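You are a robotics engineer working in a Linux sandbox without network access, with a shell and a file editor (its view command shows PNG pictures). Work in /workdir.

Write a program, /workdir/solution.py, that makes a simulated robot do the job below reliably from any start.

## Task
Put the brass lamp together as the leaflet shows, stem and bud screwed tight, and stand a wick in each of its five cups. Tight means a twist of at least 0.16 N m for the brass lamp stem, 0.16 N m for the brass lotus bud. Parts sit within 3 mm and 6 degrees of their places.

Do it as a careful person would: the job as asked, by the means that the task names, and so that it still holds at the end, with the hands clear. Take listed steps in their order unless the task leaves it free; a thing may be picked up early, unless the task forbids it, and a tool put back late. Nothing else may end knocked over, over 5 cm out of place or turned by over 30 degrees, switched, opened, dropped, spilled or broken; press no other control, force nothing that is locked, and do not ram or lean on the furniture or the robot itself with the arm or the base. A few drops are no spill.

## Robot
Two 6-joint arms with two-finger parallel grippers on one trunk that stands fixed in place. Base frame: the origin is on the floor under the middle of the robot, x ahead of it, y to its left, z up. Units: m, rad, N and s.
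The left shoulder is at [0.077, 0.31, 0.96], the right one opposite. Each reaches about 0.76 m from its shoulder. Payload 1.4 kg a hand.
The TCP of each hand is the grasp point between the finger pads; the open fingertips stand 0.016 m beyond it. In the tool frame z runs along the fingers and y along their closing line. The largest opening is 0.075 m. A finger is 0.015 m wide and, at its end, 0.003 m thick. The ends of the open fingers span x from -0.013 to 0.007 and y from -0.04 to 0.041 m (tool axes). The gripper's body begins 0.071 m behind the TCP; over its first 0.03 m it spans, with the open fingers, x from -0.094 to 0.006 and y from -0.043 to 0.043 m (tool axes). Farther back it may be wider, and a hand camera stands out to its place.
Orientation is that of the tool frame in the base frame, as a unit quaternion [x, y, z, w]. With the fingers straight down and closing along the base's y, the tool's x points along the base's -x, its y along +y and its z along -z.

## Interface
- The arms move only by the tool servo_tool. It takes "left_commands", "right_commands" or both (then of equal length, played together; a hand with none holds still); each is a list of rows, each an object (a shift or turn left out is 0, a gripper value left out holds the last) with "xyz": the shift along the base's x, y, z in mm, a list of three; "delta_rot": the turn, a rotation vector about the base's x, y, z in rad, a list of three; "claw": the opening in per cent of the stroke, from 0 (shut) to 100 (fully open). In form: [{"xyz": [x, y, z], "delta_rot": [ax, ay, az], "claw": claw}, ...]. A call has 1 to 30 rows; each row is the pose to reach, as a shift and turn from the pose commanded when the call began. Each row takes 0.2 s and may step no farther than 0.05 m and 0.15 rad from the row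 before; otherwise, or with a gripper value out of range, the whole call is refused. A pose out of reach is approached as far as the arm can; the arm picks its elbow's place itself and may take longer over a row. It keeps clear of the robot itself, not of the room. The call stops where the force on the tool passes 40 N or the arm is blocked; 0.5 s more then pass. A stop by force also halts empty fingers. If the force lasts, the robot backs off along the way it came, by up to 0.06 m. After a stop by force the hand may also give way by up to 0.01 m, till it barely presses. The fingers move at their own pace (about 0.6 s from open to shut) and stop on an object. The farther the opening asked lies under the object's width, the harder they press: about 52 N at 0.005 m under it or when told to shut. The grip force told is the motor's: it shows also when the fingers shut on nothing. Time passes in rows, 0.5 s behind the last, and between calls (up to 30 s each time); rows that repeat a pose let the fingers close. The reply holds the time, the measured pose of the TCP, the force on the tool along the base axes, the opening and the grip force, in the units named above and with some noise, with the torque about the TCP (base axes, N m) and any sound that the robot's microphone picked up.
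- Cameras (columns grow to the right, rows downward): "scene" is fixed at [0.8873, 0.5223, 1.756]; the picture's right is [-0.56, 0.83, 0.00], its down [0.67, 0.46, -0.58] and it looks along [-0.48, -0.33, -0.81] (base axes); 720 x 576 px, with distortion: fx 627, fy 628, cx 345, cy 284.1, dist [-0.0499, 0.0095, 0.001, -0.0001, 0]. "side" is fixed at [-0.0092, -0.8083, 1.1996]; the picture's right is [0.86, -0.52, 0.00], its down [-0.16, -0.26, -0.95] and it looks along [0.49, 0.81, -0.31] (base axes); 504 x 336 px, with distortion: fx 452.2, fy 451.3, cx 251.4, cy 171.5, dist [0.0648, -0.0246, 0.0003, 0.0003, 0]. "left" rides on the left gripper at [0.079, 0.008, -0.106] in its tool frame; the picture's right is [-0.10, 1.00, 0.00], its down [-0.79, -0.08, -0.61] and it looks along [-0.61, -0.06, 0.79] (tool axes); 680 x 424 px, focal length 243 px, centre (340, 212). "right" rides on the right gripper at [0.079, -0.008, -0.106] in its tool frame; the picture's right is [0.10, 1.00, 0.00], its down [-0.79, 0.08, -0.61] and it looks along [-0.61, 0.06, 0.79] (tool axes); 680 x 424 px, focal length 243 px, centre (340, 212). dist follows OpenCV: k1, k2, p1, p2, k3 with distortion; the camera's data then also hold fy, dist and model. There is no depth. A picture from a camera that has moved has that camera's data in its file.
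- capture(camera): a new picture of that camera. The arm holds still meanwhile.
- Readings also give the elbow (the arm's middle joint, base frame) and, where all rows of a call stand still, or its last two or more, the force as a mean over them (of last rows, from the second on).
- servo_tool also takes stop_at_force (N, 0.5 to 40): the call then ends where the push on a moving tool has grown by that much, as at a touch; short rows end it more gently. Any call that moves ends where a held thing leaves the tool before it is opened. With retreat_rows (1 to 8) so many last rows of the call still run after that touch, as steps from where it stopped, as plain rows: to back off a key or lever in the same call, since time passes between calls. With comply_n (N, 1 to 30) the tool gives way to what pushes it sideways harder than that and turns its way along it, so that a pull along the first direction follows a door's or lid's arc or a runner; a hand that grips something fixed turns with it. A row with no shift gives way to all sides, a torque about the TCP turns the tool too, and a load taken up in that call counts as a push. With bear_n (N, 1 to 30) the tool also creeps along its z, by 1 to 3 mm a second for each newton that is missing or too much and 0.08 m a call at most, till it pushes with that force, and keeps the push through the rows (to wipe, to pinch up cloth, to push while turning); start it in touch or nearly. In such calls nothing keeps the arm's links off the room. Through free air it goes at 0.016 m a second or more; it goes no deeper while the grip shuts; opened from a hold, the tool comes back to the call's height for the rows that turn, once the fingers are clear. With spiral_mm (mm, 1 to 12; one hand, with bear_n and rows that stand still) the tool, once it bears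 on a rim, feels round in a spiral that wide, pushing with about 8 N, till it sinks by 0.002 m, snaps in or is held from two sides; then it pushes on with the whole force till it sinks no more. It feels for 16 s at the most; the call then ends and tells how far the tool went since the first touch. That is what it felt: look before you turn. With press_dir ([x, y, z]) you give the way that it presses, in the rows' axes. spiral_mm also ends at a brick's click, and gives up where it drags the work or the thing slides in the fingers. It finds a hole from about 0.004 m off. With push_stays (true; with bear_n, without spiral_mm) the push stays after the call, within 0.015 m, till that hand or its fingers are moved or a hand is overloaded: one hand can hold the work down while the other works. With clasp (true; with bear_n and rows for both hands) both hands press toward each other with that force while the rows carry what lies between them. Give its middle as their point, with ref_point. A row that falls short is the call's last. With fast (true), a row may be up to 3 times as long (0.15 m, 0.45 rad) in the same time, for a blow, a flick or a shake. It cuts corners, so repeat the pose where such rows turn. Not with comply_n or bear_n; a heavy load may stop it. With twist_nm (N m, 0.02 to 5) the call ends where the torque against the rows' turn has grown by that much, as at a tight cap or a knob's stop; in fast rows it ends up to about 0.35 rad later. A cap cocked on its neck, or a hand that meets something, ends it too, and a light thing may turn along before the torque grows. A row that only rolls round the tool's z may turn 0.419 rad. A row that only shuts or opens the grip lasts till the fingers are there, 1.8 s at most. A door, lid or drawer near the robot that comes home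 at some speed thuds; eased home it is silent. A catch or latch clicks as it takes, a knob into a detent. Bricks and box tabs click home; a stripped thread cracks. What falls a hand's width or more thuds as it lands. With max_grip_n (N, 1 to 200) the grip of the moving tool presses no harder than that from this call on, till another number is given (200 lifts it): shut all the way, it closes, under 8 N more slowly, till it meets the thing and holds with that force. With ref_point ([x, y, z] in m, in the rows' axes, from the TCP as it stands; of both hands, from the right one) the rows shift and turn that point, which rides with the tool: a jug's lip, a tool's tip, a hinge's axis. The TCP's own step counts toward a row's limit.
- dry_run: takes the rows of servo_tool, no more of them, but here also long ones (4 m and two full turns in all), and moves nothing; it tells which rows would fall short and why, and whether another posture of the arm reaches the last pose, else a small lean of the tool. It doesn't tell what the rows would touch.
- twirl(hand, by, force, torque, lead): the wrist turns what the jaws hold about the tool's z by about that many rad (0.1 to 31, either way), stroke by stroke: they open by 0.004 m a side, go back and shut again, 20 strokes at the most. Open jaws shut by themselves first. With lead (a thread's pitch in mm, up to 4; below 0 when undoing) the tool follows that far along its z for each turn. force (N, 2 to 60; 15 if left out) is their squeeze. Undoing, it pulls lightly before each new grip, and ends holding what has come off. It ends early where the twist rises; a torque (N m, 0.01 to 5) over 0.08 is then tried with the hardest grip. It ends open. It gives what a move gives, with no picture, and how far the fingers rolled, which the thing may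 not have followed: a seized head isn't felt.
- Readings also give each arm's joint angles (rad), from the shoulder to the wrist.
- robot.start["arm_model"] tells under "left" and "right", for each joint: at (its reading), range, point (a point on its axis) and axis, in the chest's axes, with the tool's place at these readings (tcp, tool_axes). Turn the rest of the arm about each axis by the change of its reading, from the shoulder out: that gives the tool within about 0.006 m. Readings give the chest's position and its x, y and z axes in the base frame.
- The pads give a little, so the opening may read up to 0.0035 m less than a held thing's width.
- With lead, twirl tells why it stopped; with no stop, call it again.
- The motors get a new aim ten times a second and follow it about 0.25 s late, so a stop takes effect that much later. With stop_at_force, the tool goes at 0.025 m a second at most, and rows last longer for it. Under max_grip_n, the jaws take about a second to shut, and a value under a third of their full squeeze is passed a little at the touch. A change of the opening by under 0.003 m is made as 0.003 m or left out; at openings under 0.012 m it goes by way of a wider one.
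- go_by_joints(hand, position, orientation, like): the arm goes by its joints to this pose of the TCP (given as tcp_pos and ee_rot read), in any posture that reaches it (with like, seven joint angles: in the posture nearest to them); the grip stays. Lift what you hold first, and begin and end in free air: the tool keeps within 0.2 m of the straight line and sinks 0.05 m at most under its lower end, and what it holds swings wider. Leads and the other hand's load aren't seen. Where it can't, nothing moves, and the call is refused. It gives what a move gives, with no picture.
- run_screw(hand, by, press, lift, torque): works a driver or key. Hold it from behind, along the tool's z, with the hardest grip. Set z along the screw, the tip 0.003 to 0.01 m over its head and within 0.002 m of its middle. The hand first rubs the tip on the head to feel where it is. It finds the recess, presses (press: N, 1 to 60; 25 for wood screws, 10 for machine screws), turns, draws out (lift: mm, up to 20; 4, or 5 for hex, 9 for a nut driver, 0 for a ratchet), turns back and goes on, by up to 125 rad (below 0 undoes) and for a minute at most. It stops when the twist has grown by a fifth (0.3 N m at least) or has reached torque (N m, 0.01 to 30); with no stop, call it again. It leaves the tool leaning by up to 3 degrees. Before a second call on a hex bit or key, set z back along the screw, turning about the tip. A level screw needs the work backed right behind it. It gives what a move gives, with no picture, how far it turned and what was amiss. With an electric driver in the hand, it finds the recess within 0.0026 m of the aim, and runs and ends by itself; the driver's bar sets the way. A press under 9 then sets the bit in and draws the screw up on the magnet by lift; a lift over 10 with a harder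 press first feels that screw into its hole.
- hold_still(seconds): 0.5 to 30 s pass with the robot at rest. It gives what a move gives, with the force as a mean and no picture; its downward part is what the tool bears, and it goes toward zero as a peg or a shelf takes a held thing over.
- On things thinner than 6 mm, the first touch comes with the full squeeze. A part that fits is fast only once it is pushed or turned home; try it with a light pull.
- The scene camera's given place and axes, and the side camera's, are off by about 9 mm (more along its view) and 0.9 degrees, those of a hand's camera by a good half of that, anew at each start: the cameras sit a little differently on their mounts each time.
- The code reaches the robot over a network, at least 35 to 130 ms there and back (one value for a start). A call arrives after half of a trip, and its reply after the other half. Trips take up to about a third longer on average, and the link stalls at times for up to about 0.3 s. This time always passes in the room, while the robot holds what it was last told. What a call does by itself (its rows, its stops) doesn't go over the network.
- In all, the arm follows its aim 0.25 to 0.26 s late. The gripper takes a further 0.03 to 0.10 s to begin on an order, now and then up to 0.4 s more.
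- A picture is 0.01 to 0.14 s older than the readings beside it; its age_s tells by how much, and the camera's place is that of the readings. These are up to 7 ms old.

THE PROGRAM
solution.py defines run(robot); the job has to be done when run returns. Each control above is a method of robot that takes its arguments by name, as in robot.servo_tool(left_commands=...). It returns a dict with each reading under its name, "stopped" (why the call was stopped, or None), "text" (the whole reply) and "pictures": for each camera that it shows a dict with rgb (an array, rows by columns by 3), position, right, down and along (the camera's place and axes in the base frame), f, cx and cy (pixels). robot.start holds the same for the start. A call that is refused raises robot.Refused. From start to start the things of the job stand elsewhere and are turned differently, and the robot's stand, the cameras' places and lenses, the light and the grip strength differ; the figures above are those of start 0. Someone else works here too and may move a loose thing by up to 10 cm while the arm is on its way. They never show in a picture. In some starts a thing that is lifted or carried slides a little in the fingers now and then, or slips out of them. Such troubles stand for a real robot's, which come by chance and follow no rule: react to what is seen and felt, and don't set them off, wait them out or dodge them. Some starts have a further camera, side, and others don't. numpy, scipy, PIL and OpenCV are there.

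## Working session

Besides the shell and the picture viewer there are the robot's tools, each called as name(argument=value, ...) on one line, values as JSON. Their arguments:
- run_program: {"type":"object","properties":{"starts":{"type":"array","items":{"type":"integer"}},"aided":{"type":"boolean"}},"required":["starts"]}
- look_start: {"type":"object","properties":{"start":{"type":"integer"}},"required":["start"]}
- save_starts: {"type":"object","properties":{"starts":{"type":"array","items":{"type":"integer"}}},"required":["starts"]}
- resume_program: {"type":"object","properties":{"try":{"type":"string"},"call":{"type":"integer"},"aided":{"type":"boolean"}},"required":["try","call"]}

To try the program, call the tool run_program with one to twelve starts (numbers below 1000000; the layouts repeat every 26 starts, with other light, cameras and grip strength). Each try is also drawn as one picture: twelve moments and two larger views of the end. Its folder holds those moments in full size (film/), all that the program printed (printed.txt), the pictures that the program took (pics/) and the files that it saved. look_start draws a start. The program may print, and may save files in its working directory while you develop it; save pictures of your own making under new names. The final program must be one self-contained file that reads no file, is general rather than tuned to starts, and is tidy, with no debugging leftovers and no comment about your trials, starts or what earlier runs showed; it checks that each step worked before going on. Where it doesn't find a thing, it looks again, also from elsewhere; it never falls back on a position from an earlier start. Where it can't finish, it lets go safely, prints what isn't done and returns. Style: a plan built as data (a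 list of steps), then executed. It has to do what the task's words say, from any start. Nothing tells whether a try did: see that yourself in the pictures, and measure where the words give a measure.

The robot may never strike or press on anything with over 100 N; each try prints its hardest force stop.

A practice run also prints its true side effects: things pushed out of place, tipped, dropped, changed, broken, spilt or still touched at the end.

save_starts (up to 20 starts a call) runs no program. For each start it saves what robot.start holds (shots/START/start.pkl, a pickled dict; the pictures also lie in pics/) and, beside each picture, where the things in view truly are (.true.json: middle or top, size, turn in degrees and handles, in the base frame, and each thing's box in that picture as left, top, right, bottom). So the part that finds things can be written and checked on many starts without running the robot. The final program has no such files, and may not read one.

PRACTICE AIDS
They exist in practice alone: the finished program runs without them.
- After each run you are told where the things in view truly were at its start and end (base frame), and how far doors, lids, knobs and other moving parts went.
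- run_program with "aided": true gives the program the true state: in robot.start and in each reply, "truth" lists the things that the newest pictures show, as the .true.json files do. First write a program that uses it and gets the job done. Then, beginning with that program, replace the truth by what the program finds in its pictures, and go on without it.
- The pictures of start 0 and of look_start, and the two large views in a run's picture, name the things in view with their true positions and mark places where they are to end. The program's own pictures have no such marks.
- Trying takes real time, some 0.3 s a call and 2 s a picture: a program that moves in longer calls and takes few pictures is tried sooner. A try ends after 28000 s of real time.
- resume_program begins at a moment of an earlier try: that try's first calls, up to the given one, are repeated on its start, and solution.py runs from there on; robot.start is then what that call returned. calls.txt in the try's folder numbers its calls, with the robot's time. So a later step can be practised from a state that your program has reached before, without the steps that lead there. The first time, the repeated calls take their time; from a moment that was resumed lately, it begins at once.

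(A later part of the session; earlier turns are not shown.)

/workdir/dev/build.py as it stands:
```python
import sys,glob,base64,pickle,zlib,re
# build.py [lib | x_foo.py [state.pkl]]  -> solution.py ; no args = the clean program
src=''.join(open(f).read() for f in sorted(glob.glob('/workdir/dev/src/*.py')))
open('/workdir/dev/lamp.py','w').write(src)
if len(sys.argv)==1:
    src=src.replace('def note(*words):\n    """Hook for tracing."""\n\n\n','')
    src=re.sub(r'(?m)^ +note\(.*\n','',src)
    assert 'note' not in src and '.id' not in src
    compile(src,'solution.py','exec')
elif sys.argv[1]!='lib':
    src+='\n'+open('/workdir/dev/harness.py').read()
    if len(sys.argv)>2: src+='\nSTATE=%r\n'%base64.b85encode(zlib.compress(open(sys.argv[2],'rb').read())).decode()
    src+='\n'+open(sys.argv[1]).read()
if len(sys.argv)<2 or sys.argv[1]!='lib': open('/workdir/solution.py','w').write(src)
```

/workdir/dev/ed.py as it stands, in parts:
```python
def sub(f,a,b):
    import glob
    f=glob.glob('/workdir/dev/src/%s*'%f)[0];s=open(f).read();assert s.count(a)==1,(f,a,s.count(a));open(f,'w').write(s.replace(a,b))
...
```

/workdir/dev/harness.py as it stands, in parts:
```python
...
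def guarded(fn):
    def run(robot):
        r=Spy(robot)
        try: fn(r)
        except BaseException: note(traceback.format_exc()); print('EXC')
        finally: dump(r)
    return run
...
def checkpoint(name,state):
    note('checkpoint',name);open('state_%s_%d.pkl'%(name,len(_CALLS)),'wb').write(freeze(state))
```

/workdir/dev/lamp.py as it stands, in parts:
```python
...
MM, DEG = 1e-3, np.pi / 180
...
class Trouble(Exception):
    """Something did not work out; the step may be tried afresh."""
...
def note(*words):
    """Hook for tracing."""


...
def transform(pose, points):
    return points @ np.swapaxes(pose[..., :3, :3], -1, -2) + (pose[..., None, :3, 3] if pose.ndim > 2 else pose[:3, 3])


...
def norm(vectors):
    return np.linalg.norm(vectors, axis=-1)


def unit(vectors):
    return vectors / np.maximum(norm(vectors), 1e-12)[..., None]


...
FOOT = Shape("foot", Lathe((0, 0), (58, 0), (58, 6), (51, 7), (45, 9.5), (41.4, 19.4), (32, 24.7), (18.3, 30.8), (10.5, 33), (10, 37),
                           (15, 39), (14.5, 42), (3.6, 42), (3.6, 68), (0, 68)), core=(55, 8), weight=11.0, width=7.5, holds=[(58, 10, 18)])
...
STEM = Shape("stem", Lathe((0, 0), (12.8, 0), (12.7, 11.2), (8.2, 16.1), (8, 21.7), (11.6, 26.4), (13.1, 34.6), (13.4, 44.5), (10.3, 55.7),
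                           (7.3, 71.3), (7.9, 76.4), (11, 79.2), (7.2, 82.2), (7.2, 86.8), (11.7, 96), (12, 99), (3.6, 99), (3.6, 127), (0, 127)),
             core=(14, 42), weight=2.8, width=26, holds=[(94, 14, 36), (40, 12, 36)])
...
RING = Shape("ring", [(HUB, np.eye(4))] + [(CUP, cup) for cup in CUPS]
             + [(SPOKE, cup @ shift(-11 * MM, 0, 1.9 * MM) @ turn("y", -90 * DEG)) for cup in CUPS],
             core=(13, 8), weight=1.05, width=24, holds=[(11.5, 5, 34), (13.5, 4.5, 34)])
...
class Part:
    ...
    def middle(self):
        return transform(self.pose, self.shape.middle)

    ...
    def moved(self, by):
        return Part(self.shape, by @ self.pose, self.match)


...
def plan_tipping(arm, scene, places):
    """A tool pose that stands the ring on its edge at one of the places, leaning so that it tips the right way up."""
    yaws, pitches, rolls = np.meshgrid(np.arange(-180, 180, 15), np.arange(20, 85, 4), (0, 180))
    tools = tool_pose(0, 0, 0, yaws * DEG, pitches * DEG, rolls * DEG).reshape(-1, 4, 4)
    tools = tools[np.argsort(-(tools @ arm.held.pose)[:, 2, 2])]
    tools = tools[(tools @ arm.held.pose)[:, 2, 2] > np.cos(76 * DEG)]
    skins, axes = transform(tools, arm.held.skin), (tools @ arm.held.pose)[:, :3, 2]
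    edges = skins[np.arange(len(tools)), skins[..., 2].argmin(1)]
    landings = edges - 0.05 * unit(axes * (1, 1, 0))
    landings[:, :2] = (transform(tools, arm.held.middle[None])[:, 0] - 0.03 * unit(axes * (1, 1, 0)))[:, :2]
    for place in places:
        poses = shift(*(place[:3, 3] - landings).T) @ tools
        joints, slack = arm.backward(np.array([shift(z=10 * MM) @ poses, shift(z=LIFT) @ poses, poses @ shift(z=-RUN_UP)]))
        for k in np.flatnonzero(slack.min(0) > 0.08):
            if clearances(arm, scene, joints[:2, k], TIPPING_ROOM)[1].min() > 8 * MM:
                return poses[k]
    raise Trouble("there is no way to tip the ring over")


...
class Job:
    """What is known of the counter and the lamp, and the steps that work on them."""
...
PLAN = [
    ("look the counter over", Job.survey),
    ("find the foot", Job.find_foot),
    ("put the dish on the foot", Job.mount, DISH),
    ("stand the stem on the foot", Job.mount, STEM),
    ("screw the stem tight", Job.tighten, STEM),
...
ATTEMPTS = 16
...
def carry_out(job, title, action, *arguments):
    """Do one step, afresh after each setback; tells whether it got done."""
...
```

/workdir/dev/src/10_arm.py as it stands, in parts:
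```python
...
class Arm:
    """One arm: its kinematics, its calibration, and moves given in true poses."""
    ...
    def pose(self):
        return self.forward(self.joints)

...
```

```bash
cd /workdir/dev; export OMP_NUM_THREADS=1 OPENBLAS_NUM_THREADS=1; cat ed.py; python - <<'E'
from ed import *
sub('60','''    skins, axes = transform(tools, arm.held.skin), (tools @ arm.held.pose)[:, :3, 2]
    edges = skins[np.arange(len(tools)), skins[..., 2].argmin(1)]
    landings = edges - 0.05 * unit(axes * (1, 1, 0))
    landings[:, :2] = (transform(tools, arm.held.middle[None])[:, 0] - 0.03 * unit(axes * (1, 1, 0)))[:, :2]
''','''    landings = transform(tools, arm.held.middle[None])[:, 0] - 0.03 * unit((tools @ arm.held.pose)[:, :3, 2] * (1, 1, 0))
    landings[:, 2] = transform(tools, arm.held.skin)[..., 2].min(1)
''')
E
python build.py lib; cat /tmp/flip.py | head -60; cat harness.py
```

```text
def sub(f,a,b):
    import glob
    f=glob.glob('/workdir/dev/src/%s*'%f)[0];s=open(f).read();assert s.count(a)==1,(f,a,s.count(a));open(f,'w').write(s.replace(a,b))
def between(f,a,z,b):
    "replace from the start of a up to the start of z"
    import glob
    f=glob.glob('/workdir/dev/src/%s*'%f)[0];s=open(f).read();assert s.count(a)==1,(f,a,s.count(a));i=s.index(a);j=s.index(z,i+1);open(f,'w').write(s[:i]+b+s[j:])
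import sys; sys.path.insert(0,'/workdir/dev')
from off import *
import lamp,re
for run in sys.argv[1:]:
    L,job,V=loadj(run,step=5);sc=job.scene
    n=next(int(m[1]) for l in open(f'/workdir/runs/{run}/out.txt') if (m:=re.match(r'\[(\d+)\] INJECT ring',l)))
    V=[v for v in V if v.call>n];t=next(t for v in V for t in v.truth or [] if 'ring' in t['name']);c=np.array(t['centre'])
    for p in job.loose(RING): sc.parts.remove(p)
    for k in (2,4,6,8):
        t0=time.time();f=search(RING,V[:k],sc.places_for(RING,c+(.02,-.03,0),.1),sc,1)
        print(run,k,t['tilt'],[('%.0fmm t%.0f m%.2f'%(norm(p.middle-c)*1e3,p.tilt/DEG,p.match)) for p in f],'%.0fs'%(time.time()-t0))
        if f and k>2: break
    if not f: continue
    r=f[0];sc.parts.append(r);r.pose=sc.settled(r);t0=time.time();R=job.route_for(r,[job.lamp[FOOT].pose@shift(z=.155)])
    print('  route',R.cost,R.arm and R.arm.name,R.arm and (inverse(r.pose)@R.take)[:3].T[[0,2,3]].ravel(),'%.0fs'%(time.time()-t0))
    if not R.arm: continue
    a=R.arm;sc.parts.remove(r);a.held=r.moved(inverse(R.take));a.width=.005;pl=resting_places(sc,r,sc.parts);print('  places',[p[:2,3] for p in pl])
    try:
        t0=time.time();P=plan_tipping(a,sc,pl);h=a.held.moved(P);print('  tip tilt %.0f'%(h.tilt/DEG),P[:3].T[[0,2,3]].ravel(),h.skin[:,2].min(),a.backward(R.take)[0],a.backward(P)[0],'%.0fs'%(time.time()-t0))
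    except Trouble as e: print(e)
import pickle,base64,zlib,traceback,time as _time
np.set_printoptions(precision=4,suppress=True,linewidth=220)
_OUT=open('out.txt','w'); _VIEWS=[]; _CALLS=[]
def note(*w):
    print('[%d]'%len(_CALLS),*w,file=_OUT); _OUT.flush()
_lk=Arm.look
def _look(arm):
    s=_lk(arm); pic=arm.picture; s.id=len(_VIEWS)
    _VIEWS.append(dict(hand=arm.name,pic={k:pic[k] for k in('f','cx','cy')},png=cv2.imencode('.png',np.asarray(pic['rgb']))[1],reading=s.reading.copy(),width=s.width,offset=arm.offset.copy(),mount=arm.mount.copy(),call=len(_CALLS),held=arm.held and (arm.held.shape.name,arm.held.pose.copy())))
    return s
Arm.look=_look
class Spy:
    def __init__(s,r): s.r=r; s.start=r.start; s.Refused=r.Refused; s.truth=r.start.get('truth')
    def __getattr__(s,n):
        def f(**k):
            o=getattr(s.r,n)(**k)
            if o.get('truth'): s.truth=o['truth']
            _CALLS.append((n,k,{a:b for a,b in o.items() if a!='pictures'}))
            return o
        return f
def dump(robot):
    pickle.dump(dict(views=_VIEWS,calls=_CALLS,start={k:v for k,v in robot.start.items() if k!='pictures'},cams={h:{k:v for k,v in p.items() if k!='rgb'} for h,p in robot.start.get('pictures',{}).items()}),open('log.pkl','wb'))
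def guarded(fn):
    def run(robot):
        r=Spy(robot)
        try: fn(r)
        except BaseException: note(traceback.format_exc()); print('EXC')
        finally: dump(r)
    return run
_POINTS={}
class _P(pickle.Pickler):
    def persistent_id(s,o):
        if isinstance(o,(Spy,)) or type(o).__name__=='Fake': return 'robot'
        if isinstance(o,Shape): return o.name
        if isinstance(o,View): return 'view'
        if isinstance(o,np.ndarray) and o.shape==(424,680,3): return 'rgb'
    def reducer_override(s,o):
        if isinstance(o,type) and globals().get(o.__name__) is o: return (eval,('_G[%r]'%o.__name__,))
        return NotImplemented
def freeze(state):
    import io;b=io.BytesIO();_P(b).dump(state);return b.getvalue()
def thaw(blob,robot):
    import io,builtins;builtins._G=globals()
    u=pickle.Unpickler(io.BytesIO(blob));u.persistent_load=lambda k:robot if k=='robot' else None if k=='view' else np.zeros((424,680,3),np.uint8) if k=='rgb' else globals()[k.upper()]
    return u.load()
def restore(robot): return thaw(zlib.decompress(base64.b85decode(STATE)),robot)
def checkpoint(name,state):
    note('checkpoint',name);open('state_%s_%d.pkl'%(name,len(_CALLS)),'wb').write(freeze(state))
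```

```bash
cd /workdir/dev; cat src/50_scene.py
```

```text
# ---------------------------------------------------------------- finding things

BOARD_SIZE = np.array([0.23, 0.31])
PEG = np.array([0.07, -0.115, 0.0])  # on the board, where the stem is kept
TRUNK = np.array([(-9, -9, 0), (0.168, 9, 0.925)])


def box_distance(points, low, high):
    beyond = np.array([np.maximum(low[k] - points[..., k], points[..., k] - high[k]) for k in range(3)], np.float32)
    return np.sqrt((np.maximum(beyond, 0) ** 2).sum(0)) + np.minimum(beyond.max(0), 0)


def parts_distance(points, parts):
    gaps = np.ones(points.shape[:-1])
    for part in parts:
        near = box_distance(points, part.middle, part.middle) < part.reach + 0.06
        gaps[near] = np.minimum(gaps[near], part.distance(points[near]))
    return gaps


def floor_plan(views, height, step, contrast):
    """Places at this height, and one contrast of the colour that the views mostly show there (nan: not seen)."""
    places = grid((0.12, -0.55, height), (0.85, 0.4, height), step)[:, :, 0]
    layers = []
    for view in views:
        pixels = view.project(places)
        seen = view.shows(pixels) & (unit(view.eye - places)[..., 2] > 0.45)
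        layers.append(np.where(seen, sample(view.colour[..., contrast], pixels), np.nan))
    layers = np.sort(layers, 0)
    return places, np.take_along_axis(layers, np.isfinite(layers).sum(0, keepdims=True) // 3, 0)[0]


def find_board(views, step=2 * MM):
    """The pose of the wooden parts board, by its yellow against the counter."""
    places, yellow = floor_plan(views, BOARD, step, YELLOW)
    yellow = np.clip(np.nan_to_num(yellow, nan=0.12), 0.08, 0.26)
    around, best = grid((-0.21, -0.21, 0), (0.21, 0.21, 0), step)[:, :, 0], (-np.inf, None)
    for yaw in np.arange(-20, 20.1, 0.5) * DEG:
        edge = (abs(transform(turn("z", -yaw), around))[..., :2] - BOARD_SIZE / 2).max(-1)
        band = -np.clip(edge / step, -1, 1) * np.exp(-(edge / (8 * MM)) ** 2)
        _, top, _, (col, row) = cv2.minMaxLoc(cv2.filter2D(yellow, -1, np.float32(band - abs(band) * band.sum() / abs(band).sum())))
        if top > best[0]:
            best = top, shift(*places[row, col]) @ turn("z", yaw)
    return best[1]


def find_mat(views, board):
    """A pose on the floor under the front edge of the dark mat, behind the middle of the board."""
    places, bright = floor_plan(views, TABLE, 2 * MM, BRIGHT)
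    near = np.isfinite(bright) & (abs(places - board[:3, 3] - (0.13, 0, 0)) < (0.05, 0.3, 1)).all(-1)
    places, bright = places[near], bright[near]
    bright = np.sign(bright - np.percentile(bright, (10, 80)).mean())
    poses = (shift(*board[:2, 3]) @ turn("z", np.arange(-6, 6.1, 0.25) * DEG)[:, None] @ shift(np.arange(105, 160) * MM)).reshape(-1, 4, 4)
    return min(poses, key=lambda pose: bright @ ((places - pose[:3, 3]) @ pose[:3, 0] > 0))


def round_spots(shape, views, places):
    """How well the views show, at each place, a round thing of the size and colour of the shape's core."""
    total, count = np.zeros(len(places)), np.zeros(len(places))
    for view in views:
        local = transform(inverse(view.camera), places)
        scale = 2 * view.lens[0, 0] / np.maximum(norm(local) + local[:, 2], 1e-3)
        levels = np.round(2 * np.log2(scale * shape.core_radius / SPOT)).astype(int)
        seen = view.shows(view.project(places)) & (levels >= -1)
        for level in np.unique(levels[seen]):
            chosen = seen & (levels == level)
            total[chosen] += sample(view.roundness(level, shape.brass), view.on_sphere(local[chosen], level))
        count += seen
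    return total / (count + 1.5)


def leanings(tilts, yaws=(0.0,)):
    """Turns that tilt a part by each (degrees, count) in so many directions."""
    return np.array([turn("z", heading) @ turn("y", tilt * DEG) @ turn("z", yaw - heading)
                     for tilt, count in tilts for heading in np.arange(count) * 2 * np.pi / count for yaw in yaws])


RING_TURNS = leanings(((0, 1), (17, 6), (33, 10)), np.arange(0, 72, 9) * DEG)


def cups_round(views, hubs):
    """How well the views show the ring's cups round each of these places, for each of its turns."""
    cups = hubs[:, None, None] + transform(RING_TURNS, CUPS[:, :3, 3])
    return round_spots(RING, views, cups.reshape(-1, 3)).reshape(cups.shape[:-1]).mean(2)


def guesses(shape, core, ground, views):
    """Poses to try for a part whose core is at this place, each with whether it stands on the ground."""
    if abs(core[2] - shape.core - ground) < max(6 * MM, shape.core):
        for yaw in np.arange(0, 72, 12) * DEG if shape is RING else [0.0]:
            yield shift(*core[:2], ground) @ turn("z", yaw), True
    if shape is RING:
        turns = RING_TURNS[np.argsort(cups_round(views, core[None])[0])[-6:]]
    else:
        turns = leanings(((40, 6), (92, 20 if shape is STEM else 10)) if shape.height > shape.radius * 2 else ((0, 1), (18, 5)))
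    for turned in turns:
        yield shift(*core) @ turned @ shift(z=-shape.core), False


def best_views(part, views, others, count):
    """The views that show most of the part, the best one last."""
    worth = [visible_outline(part, view, others)[3].sum() / norm(view.eye - part.middle) for view in views]
    return [views[i] for i in np.argsort(worth)[-count:] if worth[i] > 0]


def best_fit(trials, views, screens, reaches=(11, 8, 6, 4, 3, 2, 2)):
    """Fit each (part, doubt) and give the best part; a later one has to be clearly better."""
    best = None
    for part, doubt in trials:
        fit_outline(part, views, doubt, screens, reaches)
        if best is None or part.match > best.match + 0.04:
            best = part
    return best


def right_way_round(part, views, screens):
    """A lying part looks much the same turned a little or end for end, and the ring upside down; gives what fits best."""
    if not 0.4 < part.match < 0.85:
        return part
    if part.shape is RING:
        poses = part.pose @ shift(z=np.array([10, 16]) * MM) @ turn("x", np.pi)
    elif part.tilt > 45 * DEG:
        yaws, tilts = np.transpose([(0, 72), (0, 110), (15, 92), (-15, 92), (180, 85), (180, 105)]) * DEG
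        core = shift(*transform(part.pose, part.shape.core * UP)) @ turn("z", np.arctan2(part.pose[1, 2], part.pose[0, 2]))
        poses = core @ turn("z", yaws) @ turn("y", tilts) @ shift(z=-part.shape.core)
    else:
        return part
    return best_fit([(Part(part.shape, pose), ANYHOW) for pose in (part.pose, *poses)], views, screens)


def search(shape, views, places, scene, wanted):
    """Parts of this shape whose cores lie among the places, the best matches first."""
    scores, found = round_spots(shape, views, places), []
    if shape is RING:
        hubs = np.argsort(scores)[-6000:]
        scores[hubs] += 2 * np.concatenate([cups_round(views, batch).max(1) for batch in np.array_split(places[hubs], 4)])
    for _ in range(2 * wanted + 7):
        core, score = places[scores.argmax()], scores.max()
        if score < 0.1 or sum(part.match > 0.78 for part in found) >= wanted:
            break
        scores[norm(places - core) < max(12 * MM, shape.core_radius / 3)] = 0
        others = scene.screens() + found
        near = best_views(Part(shape, shift(*core) @ shift(z=-shape.core)), views, others, 7)
        trials = [(Part(shape, pose), STANDING if stands else ANYHOW) for pose, stands in guesses(shape, core, scene.ground(core), near)]
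        for part, doubt in trials:
            fit_outline(part, near[-5:], doubt, reaches=(10, 6, 4) if shape.radius > 0.03 else (6, 4))
        trials = sorted(trials, key=lambda trial: -trial[0].match - 0.1 * (trial[1] is STANDING))[:4]
        for part, doubt in trials:
            fit_outline(part, near, doubt, others)
        part = max(trials, key=lambda trial: trial[0].match + 0.05 * (trial[1] is STANDING))[0]
        part = right_way_round(part, near[-4:], others)
        note("spot", shape.name, core, "%.2f" % score, "%.2f" % part.match, "%.0f" % (part.tilt / DEG), "%.2f" % colour_share(part, near, others))
        if part.match > max(0.55, 0 if shape.brass else 0.85 - score) and has_its_colour(part, near, others) and scene.holds(part):
            found = [other for other in found if other.match > part.match or not other.overlaps(part)]
            if not any(other.overlaps(part) for other in found):
                found.append(part)
                scores[part.distance(places) < 3 * MM] = 0
    return sorted(found, key=lambda part: -part.match)[:wanted]


def colour_share(part, views, screens):
    """How much of the part shows in its proper colour, where nothing hides it."""
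    shares = [[0.0]]
    for view in views:
        points = part.skin[::len(part.skin) // 150 + 1]
        sights = points[:, None] + (view.eye - points)[:, None] * np.geomspace(0.03, 0.7, 12)[:, None]
        pixels = view.project(points[parts_distance(sights, screens).min(1) > 0])
        shares.append(sample(view.likeness(part.brass), pixels)[view.shows(pixels)])
    return np.concatenate(shares).mean()


def has_its_colour(part, views, screens):
    """Glare may bleach a part, so less is asked of one whose outline is plain."""
    return colour_share(part, views, screens) > min(0.6, 1.35 - part.match)


def brassy_places(shape, pose, views, reach=0.13, count=8):
    """Poses round the given one where the views show brass all over the shape."""
    offsets = grid((-reach, -reach, 0), (reach, reach, 0), 5 * MM).reshape(-1, 3)
    skins = transform(pose, shape.skin[::8]) + offsets[:, None]
    shown = [(view.shows(pixels), sample(view.likeness(True), pixels)) for view in views for pixels in [view.project(skins)]]
    scores = sum((seen * brass).sum(1) for seen, brass in shown) / (sum(seen.sum(1) for seen, _ in shown) + 0.1 * skins.shape[1])
    for _ in range(count):
        best = offsets[scores.argmax()]
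        scores[norm(offsets - best) < 12 * MM] = 0
        yield shift(*best) @ pose


class Board:
    """The wooden parts board; its frame lies in the middle of its top."""
    reach, brass = norm(BOARD_SIZE) / 2, None

    def __init__(self, pose):
        self.pose, self.middle = pose, pose[:3, 3]

    def distance(self, points):
        return box_distance(transform(inverse(self.pose), points), np.r_[-BOARD_SIZE / 2, -0.1], np.r_[BOARD_SIZE / 2, 0])


class Scene:
    """Where the parts lie, and what else stands in the way."""

    def __init__(self, board, mat):
        self.board, self.mat, self.parts = Board(board), mat, []
        self.fixtures = {"counter": np.array([(-9, -9, 0), (9, 9, TABLE)]),  # boxes in the mat's frame
                         "mat": np.array([(0, -9, 0), (9, 9, MAT)]),
                         "figures": np.array([(0.037, -9, 0), (9, 9, 0.93)]),
                         "display": np.array([(0.141, -9, 0), (9, 9, 1.4)]),
                         "sponge": np.array([(-0.239, -9, 0), (9, -0.42, 0.785)]),
                         "leaflet": np.array([(-0.264, 0.42, 0), (9, 9, 1.02)])}

    def mind_leaflet(self, foot):
        """The leaflet stands beyond the board and the foot."""
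        self.fixtures["leaflet"][0, 1] = max(0.375, transform(inverse(self.mat), foot.middle)[1] + 0.09)

    def over_counter(self, points):
        """How far the points are behind the counter's front edge."""
        return transform(inverse(self.mat), points)[..., 0] + 0.274

    def ground(self, point):
        """The height of the level surface under a point."""
        for dish in (part for part in self.parts if part.shape is DISH):
            x, y, z = transform(inverse(dish.pose), point)
            if np.hypot(x, y) < 44 * MM and 0.5 * MM < z < 40 * MM:
                return dish.pose[2, 3] + 3 * MM
        on_board = self.board.distance(np.r_[point[:2], TABLE]) < 0
        return BOARD if on_board else TABLE if transform(inverse(self.mat), point)[0] < 0 else MAT

    def distance(self, points, parts):
        """How far the points are from the fixtures and from these parts; exact only nearby."""
        local = transform(inverse(self.mat), points)
        return np.min([self.board.distance(points), parts_distance(points, parts), box_distance(points, *TRUNK)]
                      + [box_distance(local, *box) for box in self.fixtures.values()], 0)

    def without(self, *parts):
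        return [part for part in self.parts if part not in parts]

    def screens(self, *parts):
        """What may hide these parts."""
        return self.without(*parts) + [Board(shift(z=-2 * MM) @ self.board.pose)]

    def holds(self, part):
        """Whether a part could rest there: on something, and in nothing."""
        others, sunk = self.without(part), max(TABLE - part.skin[:, 2].min(), -self.board.distance(part.skin).min())
        return (self.distance(part.skin - 5 * MM * UP, others).min() < 1.5 * MM and sunk < 7 * MM
                and not any(part.overlaps(other) for other in others))

    def settled(self, part):
        """The part's pose, set exactly on the ground if it seems to rest there."""
        lowest = part.skin[part.skin[:, 2].argmin()]
        drop = lowest[2] - self.ground(lowest)
        return shift(z=-drop if abs(drop) < 4 * MM else 0) @ part.pose

    def places_for(self, shape, centre, reach):
        """Where the core of such a part could be, on the counter or on another part, within reach of the centre."""
        step, above = max(2.5 * MM, shape.core_radius / 8), max(shape.core, shape.core_radius / 3) + 8 * MM
        low, high = centre[:2] - reach, centre[:2] + reach
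        span = 0.6 * shape.radius * (shape is RING)  # leaning on another part, its hub hangs in the air
        places = [grid((*low, TABLE + 4 * MM), (*high, BOARD + above), step)]
        places += [grid(np.r_[np.maximum(part.skin.min(0)[:2] - 1.5 * span, low), max(BOARD + above, part.skin[:, 2].min() - span)],
                        np.r_[np.minimum(part.skin.max(0)[:2] + 1.5 * span, high), part.skin[:, 2].max() + above], step)
                   for part in self.parts]
        places = np.concatenate([block.reshape(-1, 3) for block in places])
        gaps = self.distance(places, self.parts)
        return places[(gaps > min(shape.core, shape.core_radius) / 2) & (gaps < max(shape.core + 6 * MM, span))]
```

```bash
cd /workdir/dev; export OMP_NUM_THREADS=1 OPENBLAS_NUM_THREADS=1; cat > x_drop2.py <<'E'
_send=Arm.send
_D=dict(done=False)
def _send2(arm,aims,opening=None,**o):
    _send(arm,aims,opening,**o)
    if arm.held and arm.held.shape is RING and opening is None and len(aims)>3 and not _D['done'] and _D['job'].lamp.get(STEM):
        c=(arm.pose@arm.held.pose)[:3,3];f=_D['job'].lamp[FOOT].middle
        if norm((c-f)[:2])<.075 and c[2]>.9:
            _D['done']=True;aims=list(aims)
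            _send(arm,aims[-1:]*3,arm.width+.03)
            note('INJECT ring',c,'tilt %.0f'%(arm.held.moved(arm.pose).tilt/DEG))
            _send(arm,aims[-1:]*3);_send(arm,aims[-1:],0)
            raise Trouble('test drop of the ring')
Arm.send=_send2
def main(robot):
    job=_D['job']=Job(robot)
    for number in range(0,min(len(PLAN),LAST)):
        note('STEP',PLAN[number][0],'t=%s'%(_CALLS[-1][2].get('time') if _CALLS else 0))
        if not carry_out(job,*PLAN[number]):
            print('FAILED',PLAN[number][0]);note('FAILED');return
        checkpoint('s%d'%(number+1),(number+1,job))
    note('DONE t=%s'%_CALLS[-1][2].get('time'))
LAST=6;ATTEMPTS=10
run=guarded(main)
E
(timeout 500 python fake.py 3 2>&1 | tail -15); grep -h INJECT ../runs/030*/out.txt; cat fake.py | head -40
```

```text
 3 ok sim 968 pics 167 cpu 53 relays 0
      PRINT The stem is tight: it resists with 0.40 N m.
      PRINT The bud is tight: it resists with 0.40 N m.
[55] INJECT dish [0.5334 0.1141 0.8386] tilt 29
[774] INJECT wick [0.5526 0.1963 0.9743] tilt 6
[823] INJECT wick [0.5569 0.2163 0.9513] tilt 1
[993] INJECT wick [0.5854 0.1354 0.9521] tilt 1
[57] INJECT dish [0.434  0.0613 0.8403] tilt 34
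[268] INJECT ring [0.429  0.0321 0.9636] tilt 72
[208] INJECT ring [ 0.5254 -0.1926  0.8144] tilt 8
[551] INJECT wick [0.4579 0.0813 0.9494] tilt 3
[806] INJECT wick [ 0.4003 -0.0736  0.79  ] tilt 90
[78] INJECT stem [0.4626 0.0644 0.8595] tilt 23
[232] INJECT ring [0.4643 0.0913 0.9652] tilt 6
[229] INJECT ring [0.52   0.2723 0.9658] tilt 24
# logic test: kinematic robot, oracle vision.  fake.py [layouts]
from pl import *
import traceback
def play(n,verbose=False,setup=None):
    rng=np.random.default_rng(n);W=scene_of(n,rng);L,arms,V=load('007_start8');log=[];st=dict(t=0.,pics=0,hand=None,turn=0,plan=0)
    lamp.note=lambda *w:log.append(' '.join(map(str,w)))
    lamp.print=lambda *w:log.append('PRINT '+' '.join(map(str,w)))
    if setup: setup(W)
    job=Job.__new__(Job);rob=arms['left'].robot
    for h in('left','right'): rob.start['pictures'][h]=dict(rob.start['pictures'][h],rgb=np.zeros((424,680,3),np.uint8))
    Job.__init__(job,rob)
    def setj(a,q):
        for _ in range(4): a.motors=a.motors+q-a.joints
        a.aim=a.motors.copy()
    def run(a,path,opening=None):
        if not len(path): return
        st['t']+=.2*len(path)+.8;before=a.pose;setj(a,path[-1])
        if opening is not None: a.width=opening
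        a.moment=np.zeros(3)
        if st['hand'] and st['hand'][0] is a:
            p=st['hand'][1];p.pose=a.pose@st['hand'][2]
            if not a.held: st['turn']+=abs(twist_between(before,a.pose)[5]);a.moment[2]=.4*(st['turn']>THREADS.get(p.shape,0))
    def grip(a,opening,force=200):
        st['t']+=1.5
        if opening==0:
            p=min(W.parts,key=lambda p:p.distance(a.pose[None,:3,3]+a.pose[None,:3,2]*.008)[0]+.1*norm(p.middle-a.pose[:3,3]));st['hand']=(a,p,inverse(a.pose)@p.pose);a.width=p.shape.width if a.width<.06 else p.shape.height
        else:
            if st['hand'] and st['hand'][0] is a:
                p=st['hand'][1];foot=W.parts[[q.shape for q in W.parts].index(FOOT)]
                if p.shape is not WICK and norm((p.pose-foot.pose)[:2,3])<.01: p.pose=shift(*foot.pose[:2,3],TABLE+SEATS[p.shape]+LEAD*max(THREADS.get(p.shape,0)-st['turn'],0))@make_pose((0,0,0),p.pose[:3,:3])
                st['hand']=None
            a.width=opening
    def look(a):
        st['t']+=.3;st['pics']+=1;v=View(a,a.picture);v.id=st['pics'];return v
    def fit(part,views,doubt,others=(),reaches=None):
        sh=FOOT if part.shape.name=='lamp' else part.shape
        q=min([p for p in W.parts if p.shape is sh],key=lambda p:norm(p.pose[:3,3]-part.pose[:3,3]))
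        d=norm(q.pose[:3,3]-part.pose[:3,3]);part.match=.9*(d<.012);part.slips=np.zeros((len(views),3))
        if d<.012:
            if sh is RING and abs((twist_between(part.pose,q.pose)[5]+.628)%1.2566-.628)>.15: part.match=.3
```

```bash
cd /workdir/dev; sed -i 's/arm.width+.03)/arm.width+.012)/' x_drop2.py; python build.py x_drop2.py; cp -r src src_bak12
```

```text
(no output)
```

run_program(starts=[51,133,148,139,143,130], aided=true)

```text
start 51: the program ran to its end; ended at 524 s after 254 calls; force stops 0; side effects: none; picture: runs/031_start51/film.png
truly, at the start (base frame, m): brass lamp foot middle [0.477, 0.276, 0.784], turned -100.0 degrees; brass drip dish middle [0.43, 0.042, 0.771], turned -85.0 degrees; five-cup lamp ring middle [0.401, -0.081, 0.772], turned -85.0 degrees; cotton wick middle [0.492, -0.053, 0.779], turned -123.0 degrees; cotton wick middle [0.257, 0.0, 0.756], turned -102.0 degrees; cotton wick middle [0.332, 0.093, 0.779], turned -40.0 degrees; cotton wick middle [0.297, -0.188, 0.779], turned 73.0 degrees; cotton wick middle [0.337, -0.233, 0.756], turned -174.0 degrees; brass lamp stem middle [0.477, -0.155, 0.827], turned -85.0 degrees; brass lotus bud middle [0.303, -0.137, 0.777], turned 136.0 degrees; sponge middle [0.35, -0.54, 0.766]; lamp parts board middle [0.397, -0.046, 0.762], turned -85.0 degrees; yellow sari doll middle [0.642, 0.101, 0.841], turned 90.0 degrees; speed dial middle [0.625, -0.493, 0.813], turned to 60.0 degrees (shut 0.0, open 120.0); clay dancer figurine middle [0.591, 0.437, 0.823], turned 2.0 degrees; lights switch middle [0.625, -0.426, 0.802], turned to 24.0 degrees (shut 0.0, open 24.0)
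truly, at the end (base frame, m): brass lamp foot middle [0.477, 0.276, 0.784], turned -100.0 degrees; brass drip dish middle [0.476, 0.277, 0.799], turned -55.0 degrees; five-cup lamp ring middle [0.48, 0.275, 0.914], turned 68.0 degrees; cotton wick middle [0.492, -0.053, 0.779], turned -123.0 degrees; cotton wick middle [0.257, 0.0, 0.756], turned -102.0 degrees; cotton wick middle [0.332, 0.093, 0.779], turned -40.0 degrees; cotton wick middle [0.297, -0.188, 0.779], turned 73.0 degrees; cotton wick middle [0.337, -0.233, 0.756], turned -174.0 degrees; brass lamp stem middle [0.477, 0.276, 0.869], turned -69.0 degrees; brass lotus bud middle [0.303, -0.137, 0.777], turned 136.0 degrees; yellow sari doll middle [0.642, 0.101, 0.841], turned 90.0 degrees; clay dancer figurine middle [0.591, 0.437, 0.823], turned 2.0 degrees; blue-frocked doll rider middle [0.806, 0.159, 0.868], turned to -0.0 degrees (shut -70.0, open 70.0); lamp parts board middle [0.397, -0.046, 0.762], turned -85.0 degrees; rose-frocked doll rider middle [0.806, 0.078, 0.868], turned to -0.0 degrees (shut -70.0, open 70.0); canopy tassel middle [0.817, 0.067, 1.005], turned to 0.0 degrees (shut -60.0, open 60.0)
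truly, parts that move: speed dial turns from 0 (shut) to 120 (open) degrees: 60 at the start, 60 to 60 on the way, 60 at the end; lights switch turns from 0 (shut) to 24 (open) degrees: 24 at the start, 24 to 24 on the way, 24 at the end; carousel switch turns from 0 (shut) to 24 (open) degrees: -0 at the start, -0 to -0 on the way, -0 at the end; blue-frocked doll rider turns from -70 (shut) to 70 (open) degrees: -0 at the start, -0 to -0 on the way, -0 at the end; rose-frocked doll rider turns from -70 (shut) to 70 (open) degrees: -0 at the start, -0 to -0 on the way, -0 at the end; swing switch turns from 0 (shut) to 24 (open) degrees: -0 at the start, -0 to -0 on the way, -0 at the end; umbrella switch turns from 0 (shut) to 24 (open) degrees: -0 at the start, -0 to -0 on the way, -0 at the end; canopy tassel turns from -60 (shut) to 60 (open) degrees: 0 at the start, 0 to 0 on the way, 0 at the end
The stem is tight: it resists with 0.45 N m.
put the ring on the stem: test drop of the ring

start 133: the program ran to its end; ended at 692 s after 300 calls; force stops 0; side effects: none; picture: runs/031_start133/film.png
truly, at the start (base frame, m): brass lamp foot middle [0.436, 0.069, 0.784], turned -51.0 degrees; brass drip dish middle [0.491, -0.112, 0.771], turned -91.0 degrees; five-cup lamp ring middle [0.45, -0.232, 0.772], turned -91.0 degrees; cotton wick middle [0.403, -0.102, 0.779], turned -156.0 degrees; cotton wick middle [0.572, -0.228, 0.766], turned -173.0 degrees; cotton wick middle [0.39, -0.15, 0.779], turned 149.0 degrees; cotton wick middle [0.311, -0.112, 0.757], turned 90.0 degrees; cotton wick middle [0.365, -0.244, 0.779], turned -140.0 degrees; brass lamp stem middle [0.518, -0.313, 0.827], turned -91.0 degrees; brass lotus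 bud middle [0.576, -0.293, 0.765], turned -53.0 degrees; lamp parts board middle [0.45, -0.197, 0.762], turned -91.0 degrees; small potted plant middle [0.673, -0.264, 0.825], turned -90.0 degrees; lamp leaflet middle [0.429, 0.401, 0.883], turned -92.0 degrees; swing switch middle [0.674, -0.435, 0.802], turned to -0.0 degrees (shut 0.0, open 24.0); umbrella switch middle [0.674, -0.482, 0.802], turned to -0.0 degrees (shut 0.0, open 24.0); yellow sari doll middle [0.692, -0.049, 0.841], turned 90.0 degrees
truly, at the end (base frame, m): brass lamp foot middle [0.436, 0.07, 0.784], turned -54.0 degrees; brass drip dish middle [0.434, 0.07, 0.799], turned -75.0 degrees; five-cup lamp ring middle [0.437, 0.066, 0.914], turned 7.0 degrees; cotton wick middle [0.403, -0.102, 0.779], turned -156.0 degrees; cotton wick middle [0.572, -0.228, 0.766], turned -173.0 degrees; cotton wick middle [0.39, -0.15, 0.779], turned 149.0 degrees; cotton wick middle [0.311, -0.112, 0.757], turned 90.0 degrees; cotton wick middle [0.365, -0.244, 0.779], turned -140.0 degrees; brass lamp stem middle [0.436, 0.07, 0.869], turned -77.0 degrees; brass lotus bud middle [0.576, -0.293, 0.765], turned -53.0 degrees; yellow sari doll middle [0.692, -0.049, 0.841], turned 90.0 degrees; clay dancer figurine middle [0.641, 0.287, 0.823], turned 2.0 degrees; lamp leaflet middle [0.429, 0.401, 0.883], turned -92.0 degrees; lamp parts board middle [0.45, -0.197, 0.762], turned -91.0 degrees; blue-frocked doll rider middle [0.856, 0.009, 0.868], turned to -0.0 degrees (shut -70.0, open 70.0); rose-frocked doll rider middle [0.856, -0.072, 0.868], turned to -0.0 degrees (shut -70.0, open 70.0)
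truly, parts that move: swing switch turns from 0 (shut) to 24 (open) degrees: -0 at the start, -0 to -0 on the way, -0 at the end; umbrella switch turns from 0 (shut) to 24 (open) degrees: -0 at the start, -0 to -0 on the way, -0 at the end; blue-frocked doll rider turns from -70 (shut) to 70 (open) degrees: -0 at the start, -0 to -0 on the way, -0 at the end; rose-frocked doll rider turns from -70 (shut) to 70 (open) degrees: -0 at the start, -0 to -0 on the way, -0 at the end; carousel switch turns from 0 (shut) to 24 (open) degrees: -0 at the start, -0 to -0 on the way, -0 at the end; lights switch turns from 0 (shut) to 24 (open) degrees: 24 at the start, 24 to 24 on the way, 24 at the end; canopy tassel turns from -60 (shut) to 60 (open) degrees: 0 at the start, 0 to 0 on the way, 0 at the end
The stem is tight: it resists with 0.44 N m.
put the ring on the stem: test drop of the ring

start 148: the program ran to its end; ended at 547 s after 275 calls; force stops 0; side effects: none; picture: runs/031_start148/film.png
truly, at the start (base frame, m): brass lamp foot middle [0.466, 0.106, 0.784], turned 100.0 degrees; brass drip dish middle [0.445, -0.06, 0.771], turned -90.0 degrees; five-cup lamp ring middle [0.405, -0.18, 0.772], turned -90.0 degrees; cotton wick middle [0.525, -0.105, 0.768], turned -80.0 degrees; cotton wick middle [0.518, -0.202, 0.779], turned 136.0 degrees; cotton wick middle [0.435, -0.283, 0.779], turned 51.0 degrees; cotton wick middle [0.264, -0.002, 0.756], turned -91.0 degrees; cotton wick middle [0.353, 0.022, 0.766], turned 141.0 degrees; brass lamp stem middle [0.475, -0.26, 0.827], turned -90.0 degrees; brass lotus bud middle [0.542, -0.244, 0.769], turned 65.0 degrees; sponge middle [0.35, -0.64, 0.766]; lamp parts board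 middle [0.405, -0.145, 0.762], turned -90.0 degrees; yellow sari doll middle [0.642, 0.001, 0.841], turned 90.0 degrees; clay dancer figurine middle [0.591, 0.337, 0.823], turned 2.0 degrees; lamp leaflet middle [0.4, 0.508, 0.883], turned -96.0 degrees; carousel switch middle [0.624, -0.479, 0.802], turned to -0.0 degrees (shut 0.0, open 24.0)
truly, at the end (base frame, m): brass lamp foot middle [0.466, 0.106, 0.784], turned 100.0 degrees; brass drip dish middle [0.466, 0.105, 0.799], turned -85.0 degrees; five-cup lamp ring middle [0.47, 0.109, 0.914], turned 136.0 degrees; cotton wick middle [0.525, -0.105, 0.768], turned -80.0 degrees; cotton wick middle [0.518, -0.202, 0.779], turned 136.0 degrees; cotton wick middle [0.435, -0.283, 0.78], turned 51.0 degrees; cotton wick middle [0.264, -0.002, 0.756], turned -91.0 degrees; cotton wick middle [0.353, 0.022, 0.766], turned 141.0 degrees; brass lamp stem middle [0.466, 0.106, 0.869], turned -98.0 degrees; brass lotus bud middle [0.542, -0.244, 0.769], turned 65.0 degrees; yellow sari doll middle [0.642, 0.001, 0.841], turned 90.0 degrees; lamp parts board middle [0.405, -0.145, 0.762], turned -90.0 degrees; blue-frocked doll rider middle [0.806, 0.059, 0.868], turned to -0.0 degrees (shut -70.0, open 70.0); clay dancer figurine middle [0.591, 0.337, 0.823], turned 2.0 degrees; rose-frocked doll rider middle [0.806, -0.022, 0.868], turned to -0.0 degrees (shut -70.0, open 70.0); sponge middle [0.35, -0.64, 0.766]
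truly, parts that move: carousel switch turns from 0 (shut) to 24 (open) degrees: -0 at the start, -0 to -0 on the way, -0 at the end; swing switch turns from 0 (shut) to 24 (open) degrees: -0 at the start, -0 to -0 on the way, -0 at the end; blue-frocked doll rider turns from -70 (shut) to 70 (open) degrees: -0 at the start, -0 to -0 on the way, -0 at the end; rose-frocked doll rider turns from -70 (shut) to 70 (open) degrees: -0 at the start, -0 to -0 on the way, -0 at the end; umbrella switch turns from 0 (shut) to 24 (open) degrees: -0 at the start, -0 to -0 on the way, -0 at the end; lights switch turns from 0 (shut) to 24 (open) degrees: 24 at the start, 24 to 24 on the way, 24 at the end; canopy tassel turns from -60 (shut) to 60 (open) degrees: 0 at the start, 0 to 0 on the way, 0 at the end; speed dial turns from 0 (shut) to 120 (open) degrees: 60 at the start, 60 to 60 on the way, 60 at the end
The stem is tight: it resists with 0.40 N m.
put the ring on the stem: test drop of the ring
put the ring on the stem: the arm was stopped: row 9 (row 9: the arm would meet the robot's body; short by 0.004 m and 0.052 rad)

start 139: the program ran to its end; ended at 545 s after 254 calls; force stops 0; side effects: none; picture: runs/031_start139/film.png
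truly, at the start (base frame, m): brass lamp foot middle [0.5, 0.096, 0.784], turned 41.0 degrees; brass drip dish middle [0.604, -0.075, 0.771], turned 176.0 degrees; five-cup lamp ring middle [0.505, -0.23, 0.772], turned -90.0 degrees; cotton wick middle [0.361, -0.21, 0.756], turned 76.0 degrees; cotton wick middle [0.379, -0.342, 0.766], turned 88.0 degrees; cotton wick middle [0.625, -0.336, 0.768], turned 74.0 degrees; cotton wick middle [0.507, -0.141, 0.779], turned 110.0 degrees; cotton wick middle [0.461, -0.107, 0.779], turned -143.0 degrees; brass lamp stem middle [0.575, -0.31, 0.827], turned -90.0 degrees; brass lotus bud middle [0.479, -0.027, 0.763], turned 102.0 degrees; lamp parts board middle [0.505, -0.195, 0.762], turned -90.0 degrees; small potted plant middle [0.723, -0.264, 0.825], turned -90.0 degrees
truly, at the end (base frame, m): brass lamp foot middle [0.5, 0.096, 0.784], turned 41.0 degrees; brass drip dish middle [0.5, 0.096, 0.799], turned -165.0 degrees; five-cup lamp ring middle [0.504, 0.092, 0.914], turned 45.0 degrees; cotton wick middle [0.361, -0.21, 0.756], turned 76.0 degrees; cotton wick middle [0.379, -0.342, 0.766], turned 88.0 degrees; cotton wick middle [0.625, -0.336, 0.768], turned 74.0 degrees; cotton wick middle [0.507, -0.141, 0.78], turned 110.0 degrees; cotton wick middle [0.461, -0.107, 0.78], turned -143.0 degrees; brass lamp stem middle [0.5, 0.096, 0.869], turned -72.0 degrees; brass lotus bud middle [0.477, -0.027, 0.763], turned 108.0 degrees; clay dancer figurine middle [0.691, 0.287, 0.823], turned 2.0 degrees; yellow sari doll middle [0.742, -0.049, 0.841], turned 90.0 degrees; lamp leaflet middle [0.479, 0.429, 0.883], turned -90.0 degrees; lamp parts board middle [0.505, -0.195, 0.762], turned -90.0 degrees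; blue-frocked doll rider middle [0.906, 0.009, 0.868], turned to -0.0 degrees (shut -70.0, open 70.0); sponge middle [0.45, -0.69, 0.766]
truly, parts that move: umbrella switch turns from 0 (shut) to 24 (open) degrees: -0 at the start, -0 to -0 on the way, -0 at the end; swing switch turns from 0 (shut) to 24 (open) degrees: -0 at the start, -0 to -0 on the way, -0 at the end; carousel switch turns from 0 (shut) to 24 (open) degrees: -0 at the start, -0 to -0 on the way, -0 at the end; rose-frocked doll rider turns from -70 (shut) to 70 (open) degrees: -0 at the start, -0 to -0 on the way, -0 at the end; blue-frocked doll rider turns from -70 (shut) to 70 (open) degrees: -0 at the start, -0 to -0 on the way, -0 at the end; canopy tassel turns from -60 (shut) to 60 (open) degrees: 0 at the start, 0 to 0 on the way, 0 at the end; lights switch turns from 0 (shut) to 24 (open) degrees: 24 at the start, 24 to 24 on the way, 24 at the end; speed dial turns from 0 (shut) to 120 (open) degrees: 60 at the start, 60 to 60 on the way, 60 at the end
The stem is tight: it resists with 0.34 N m.
put the ring on the stem: test drop of the ring

start 143: the program ran to its end; ended at 1553 s after 389 calls; force stops 0; side effects: none; picture: runs/031_start143/film.png
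truly, at the start (base frame, m): brass lamp foot middle [0.431, 0.124, 0.784], turned 21.0 degrees; brass drip dish middle [0.496, -0.044, 0.771], turned -92.0 degrees; five-cup lamp ring middle [0.451, -0.162, 0.772], turned -92.0 degrees; cotton wick middle [0.309, -0.146, 0.756], turned -99.0 degrees; cotton wick middle [0.405, -0.032, 0.779], turned 26.0 degrees; cotton wick middle [0.373, -0.038, 0.779], turned -76.0 degrees; cotton wick middle [0.358, -0.197, 0.779], turned -20.0 degrees; cotton wick middle [0.547, -0.182, 0.779], turned -168.0 degrees; brass lamp stem middle [0.517, -0.245, 0.827], turned -92.0 degrees; brass lotus bud middle [0.429, -0.319, 0.763], turned -83.0 degrees; lamp parts board middle [0.452, -0.127, 0.762], turned -92.0 degrees; small potted plant middle [0.673, -0.214, 0.825], turned -90.0 degrees; swing switch middle [0.674, -0.385, 0.802], turned to -0.0 degrees (shut 0.0, open 24.0); yellow sari doll middle [0.692, 0.001, 0.841], turned 90.0 degrees; umbrella switch middle [0.674, -0.432, 0.802], turned to -0.0 degrees (shut 0.0, open 24.0)
truly, at the end (base frame, m): brass lamp foot middle [0.431, 0.124, 0.784], turned 21.0 degrees; brass drip dish middle [0.43, 0.123, 0.799], turned -73.0 degrees; five-cup lamp ring middle [0.474, 0.064, 0.796], turned 0.0 degrees; cotton wick middle [0.309, -0.146, 0.756], turned -99.0 degrees; cotton wick middle [0.405, -0.032, 0.779], turned 26.0 degrees; cotton wick middle [0.373, -0.038, 0.779], turned -76.0 degrees; cotton wick middle [0.358, -0.197, 0.779], turned -20.0 degrees; cotton wick middle [0.547, -0.182, 0.78], turned -168.0 degrees; brass lamp stem middle [0.431, 0.124, 0.869], turned -92.0 degrees; brass lotus bud middle [0.429, -0.319, 0.763], turned -83.0 degrees; lamp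 parts board middle [0.452, -0.127, 0.762], turned -92.0 degrees; sponge middle [0.4, -0.64, 0.766]; small potted plant middle [0.673, -0.214, 0.825], turned -90.0 degrees; lamp leaflet middle [0.458, 0.474, 0.883], turned -94.0 degrees; swing switch middle [0.674, -0.385, 0.802], turned to -0.0 degrees (shut 0.0, open 24.0); umbrella switch middle [0.674, -0.432, 0.802], turned to -0.0 degrees (shut 0.0, open 24.0)
truly, parts that move: swing switch turns from 0 (shut) to 24 (open) degrees: -0 at the start, -0 to -0 on the way, -0 at the end; umbrella switch turns from 0 (shut) to 24 (open) degrees: -0 at the start, -0 to -0 on the way, -0 at the end; blue-frocked doll rider turns from -70 (shut) to 70 (open) degrees: -0 at the start, -0 to -0 on the way, -0 at the end; carousel switch turns from 0 (shut) to 24 (open) degrees: -0 at the start, -0 to -0 on the way, -0 at the end; lights switch turns from 0 (shut) to 24 (open) degrees: 24 at the start, 24 to 24 on the way, 24 at the end; rose-frocked doll rider turns from -70 (shut) to 70 (open) degrees: -0 at the start, -0 to -0 on the way, -0 at the end; speed dial turns from 0 (shut) to 120 (open) degrees: 60 at the start, 60 to 60 on the way, 60 at the end; black-hatted doll rider turns from -70 (shut) to 70 (open) degrees: 0 at the start, 0 to 0 on the way, 0 at the end
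The stem is tight: it resists with 0.68 N m.
put the ring on the stem: test drop of the ring
put the ring on the stem: the ring wasn't found
put the ring on the stem: the ring wasn't found
FAILED put the ring on the stem

start 130: the program ran to its end; ended at 598 s after 337 calls; force stops 0; side effects: none; picture: runs/031_start130/film.png
truly, at the start (base frame, m): brass lamp foot middle [0.552, 0.174, 0.784], turned -66.0 degrees; brass drip dish middle [0.595, -0.01, 0.771], turned -90.0 degrees; five-cup lamp ring middle [0.555, -0.13, 0.772], turned -90.0 degrees; cotton wick middle [0.501, 0.054, 0.779], turned 169.0 degrees; cotton wick middle [0.456, 0.032, 0.779], turned 176.0 degrees; cotton wick middle [0.428, -0.196, 0.766], turned -43.0 degrees; cotton wick middle [0.455, -0.261, 0.766], turned -61.0 degrees; cotton wick middle [0.551, -0.237, 0.779], turned -89.0 degrees; brass lamp stem middle [0.625, -0.21, 0.827], turned -90.0 degrees; brass lotus bud middle [0.47, -0.123, 0.777], turned -165.0 degrees; sponge middle [0.5, -0.59, 0.766]; lamp parts board middle [0.555, -0.095, 0.762], turned -90.0 degrees
truly, at the end (base frame, m): brass lamp foot middle [0.551, 0.174, 0.784], turned -66.0 degrees; brass drip dish middle [0.551, 0.173, 0.799], turned -77.0 degrees; five-cup lamp ring middle [0.555, 0.177, 0.914], turned 140.0 degrees; cotton wick middle [0.506, 0.008, 0.77], turned -163.0 degrees; cotton wick middle [0.452, 0.008, 0.77], turned -168.0 degrees; cotton wick middle [0.428, -0.196, 0.766], turned -43.0 degrees; cotton wick middle [0.455, -0.261, 0.766], turned -61.0 degrees; cotton wick middle [0.551, -0.237, 0.779], turned -89.0 degrees; brass lamp stem middle [0.551, 0.174, 0.869], turned -95.0 degrees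; brass lotus bud middle [0.47, -0.123, 0.777], turned -165.0 degrees; yellow sari doll middle [0.792, 0.051, 0.841], turned 90.0 degrees; clay dancer figurine middle [0.741, 0.387, 0.823], turned 2.0 degrees; lamp parts board middle [0.555, -0.095, 0.762], turned -90.0 degrees; lamp leaflet middle [0.549, 0.515, 0.883], turned -85.0 degrees; canopy tassel middle [0.948, 0.044, 1.008], turned to 0.0 degrees (shut -60.0, open 60.0); blue-frocked doll rider middle [0.956, 0.109, 0.868], turned to -0.0 degrees (shut -70.0, open 70.0)
truly, parts that move: carousel switch turns from 0 (shut) to 24 (open) degrees: -0 at the start, -0 to -0 on the way, -0 at the end; lights switch turns from 0 (shut) to 24 (open) degrees: 24 at the start, 24 to 24 on the way, 24 at the end; umbrella switch turns from 0 (shut) to 24 (open) degrees: -0 at the start, -0 to -0 on the way, -0 at the end; swing switch turns from 0 (shut) to 24 (open) degrees: -0 at the start, -0 to -0 on the way, -0 at the end; canopy tassel turns from -60 (shut) to 60 (open) degrees: 0 at the start, 0 to 0 on the way, 0 at the end; rose-frocked doll rider turns from -70 (shut) to 70 (open) degrees: -0 at the start, -0 to -0 on the way, -0 at the end; blue-frocked doll rider turns from -70 (shut) to 70 (open) degrees: -0 at the start, -0 to -0 on the way, -0 at the end; canopy tassel turns from -60 (shut) to 60 (open) degrees: 0 at the start, 0 to 0 on the way, 0 at the end
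The stem is tight: it resists with 0.48 N m.
put the ring on the stem: test drop of the ring
```

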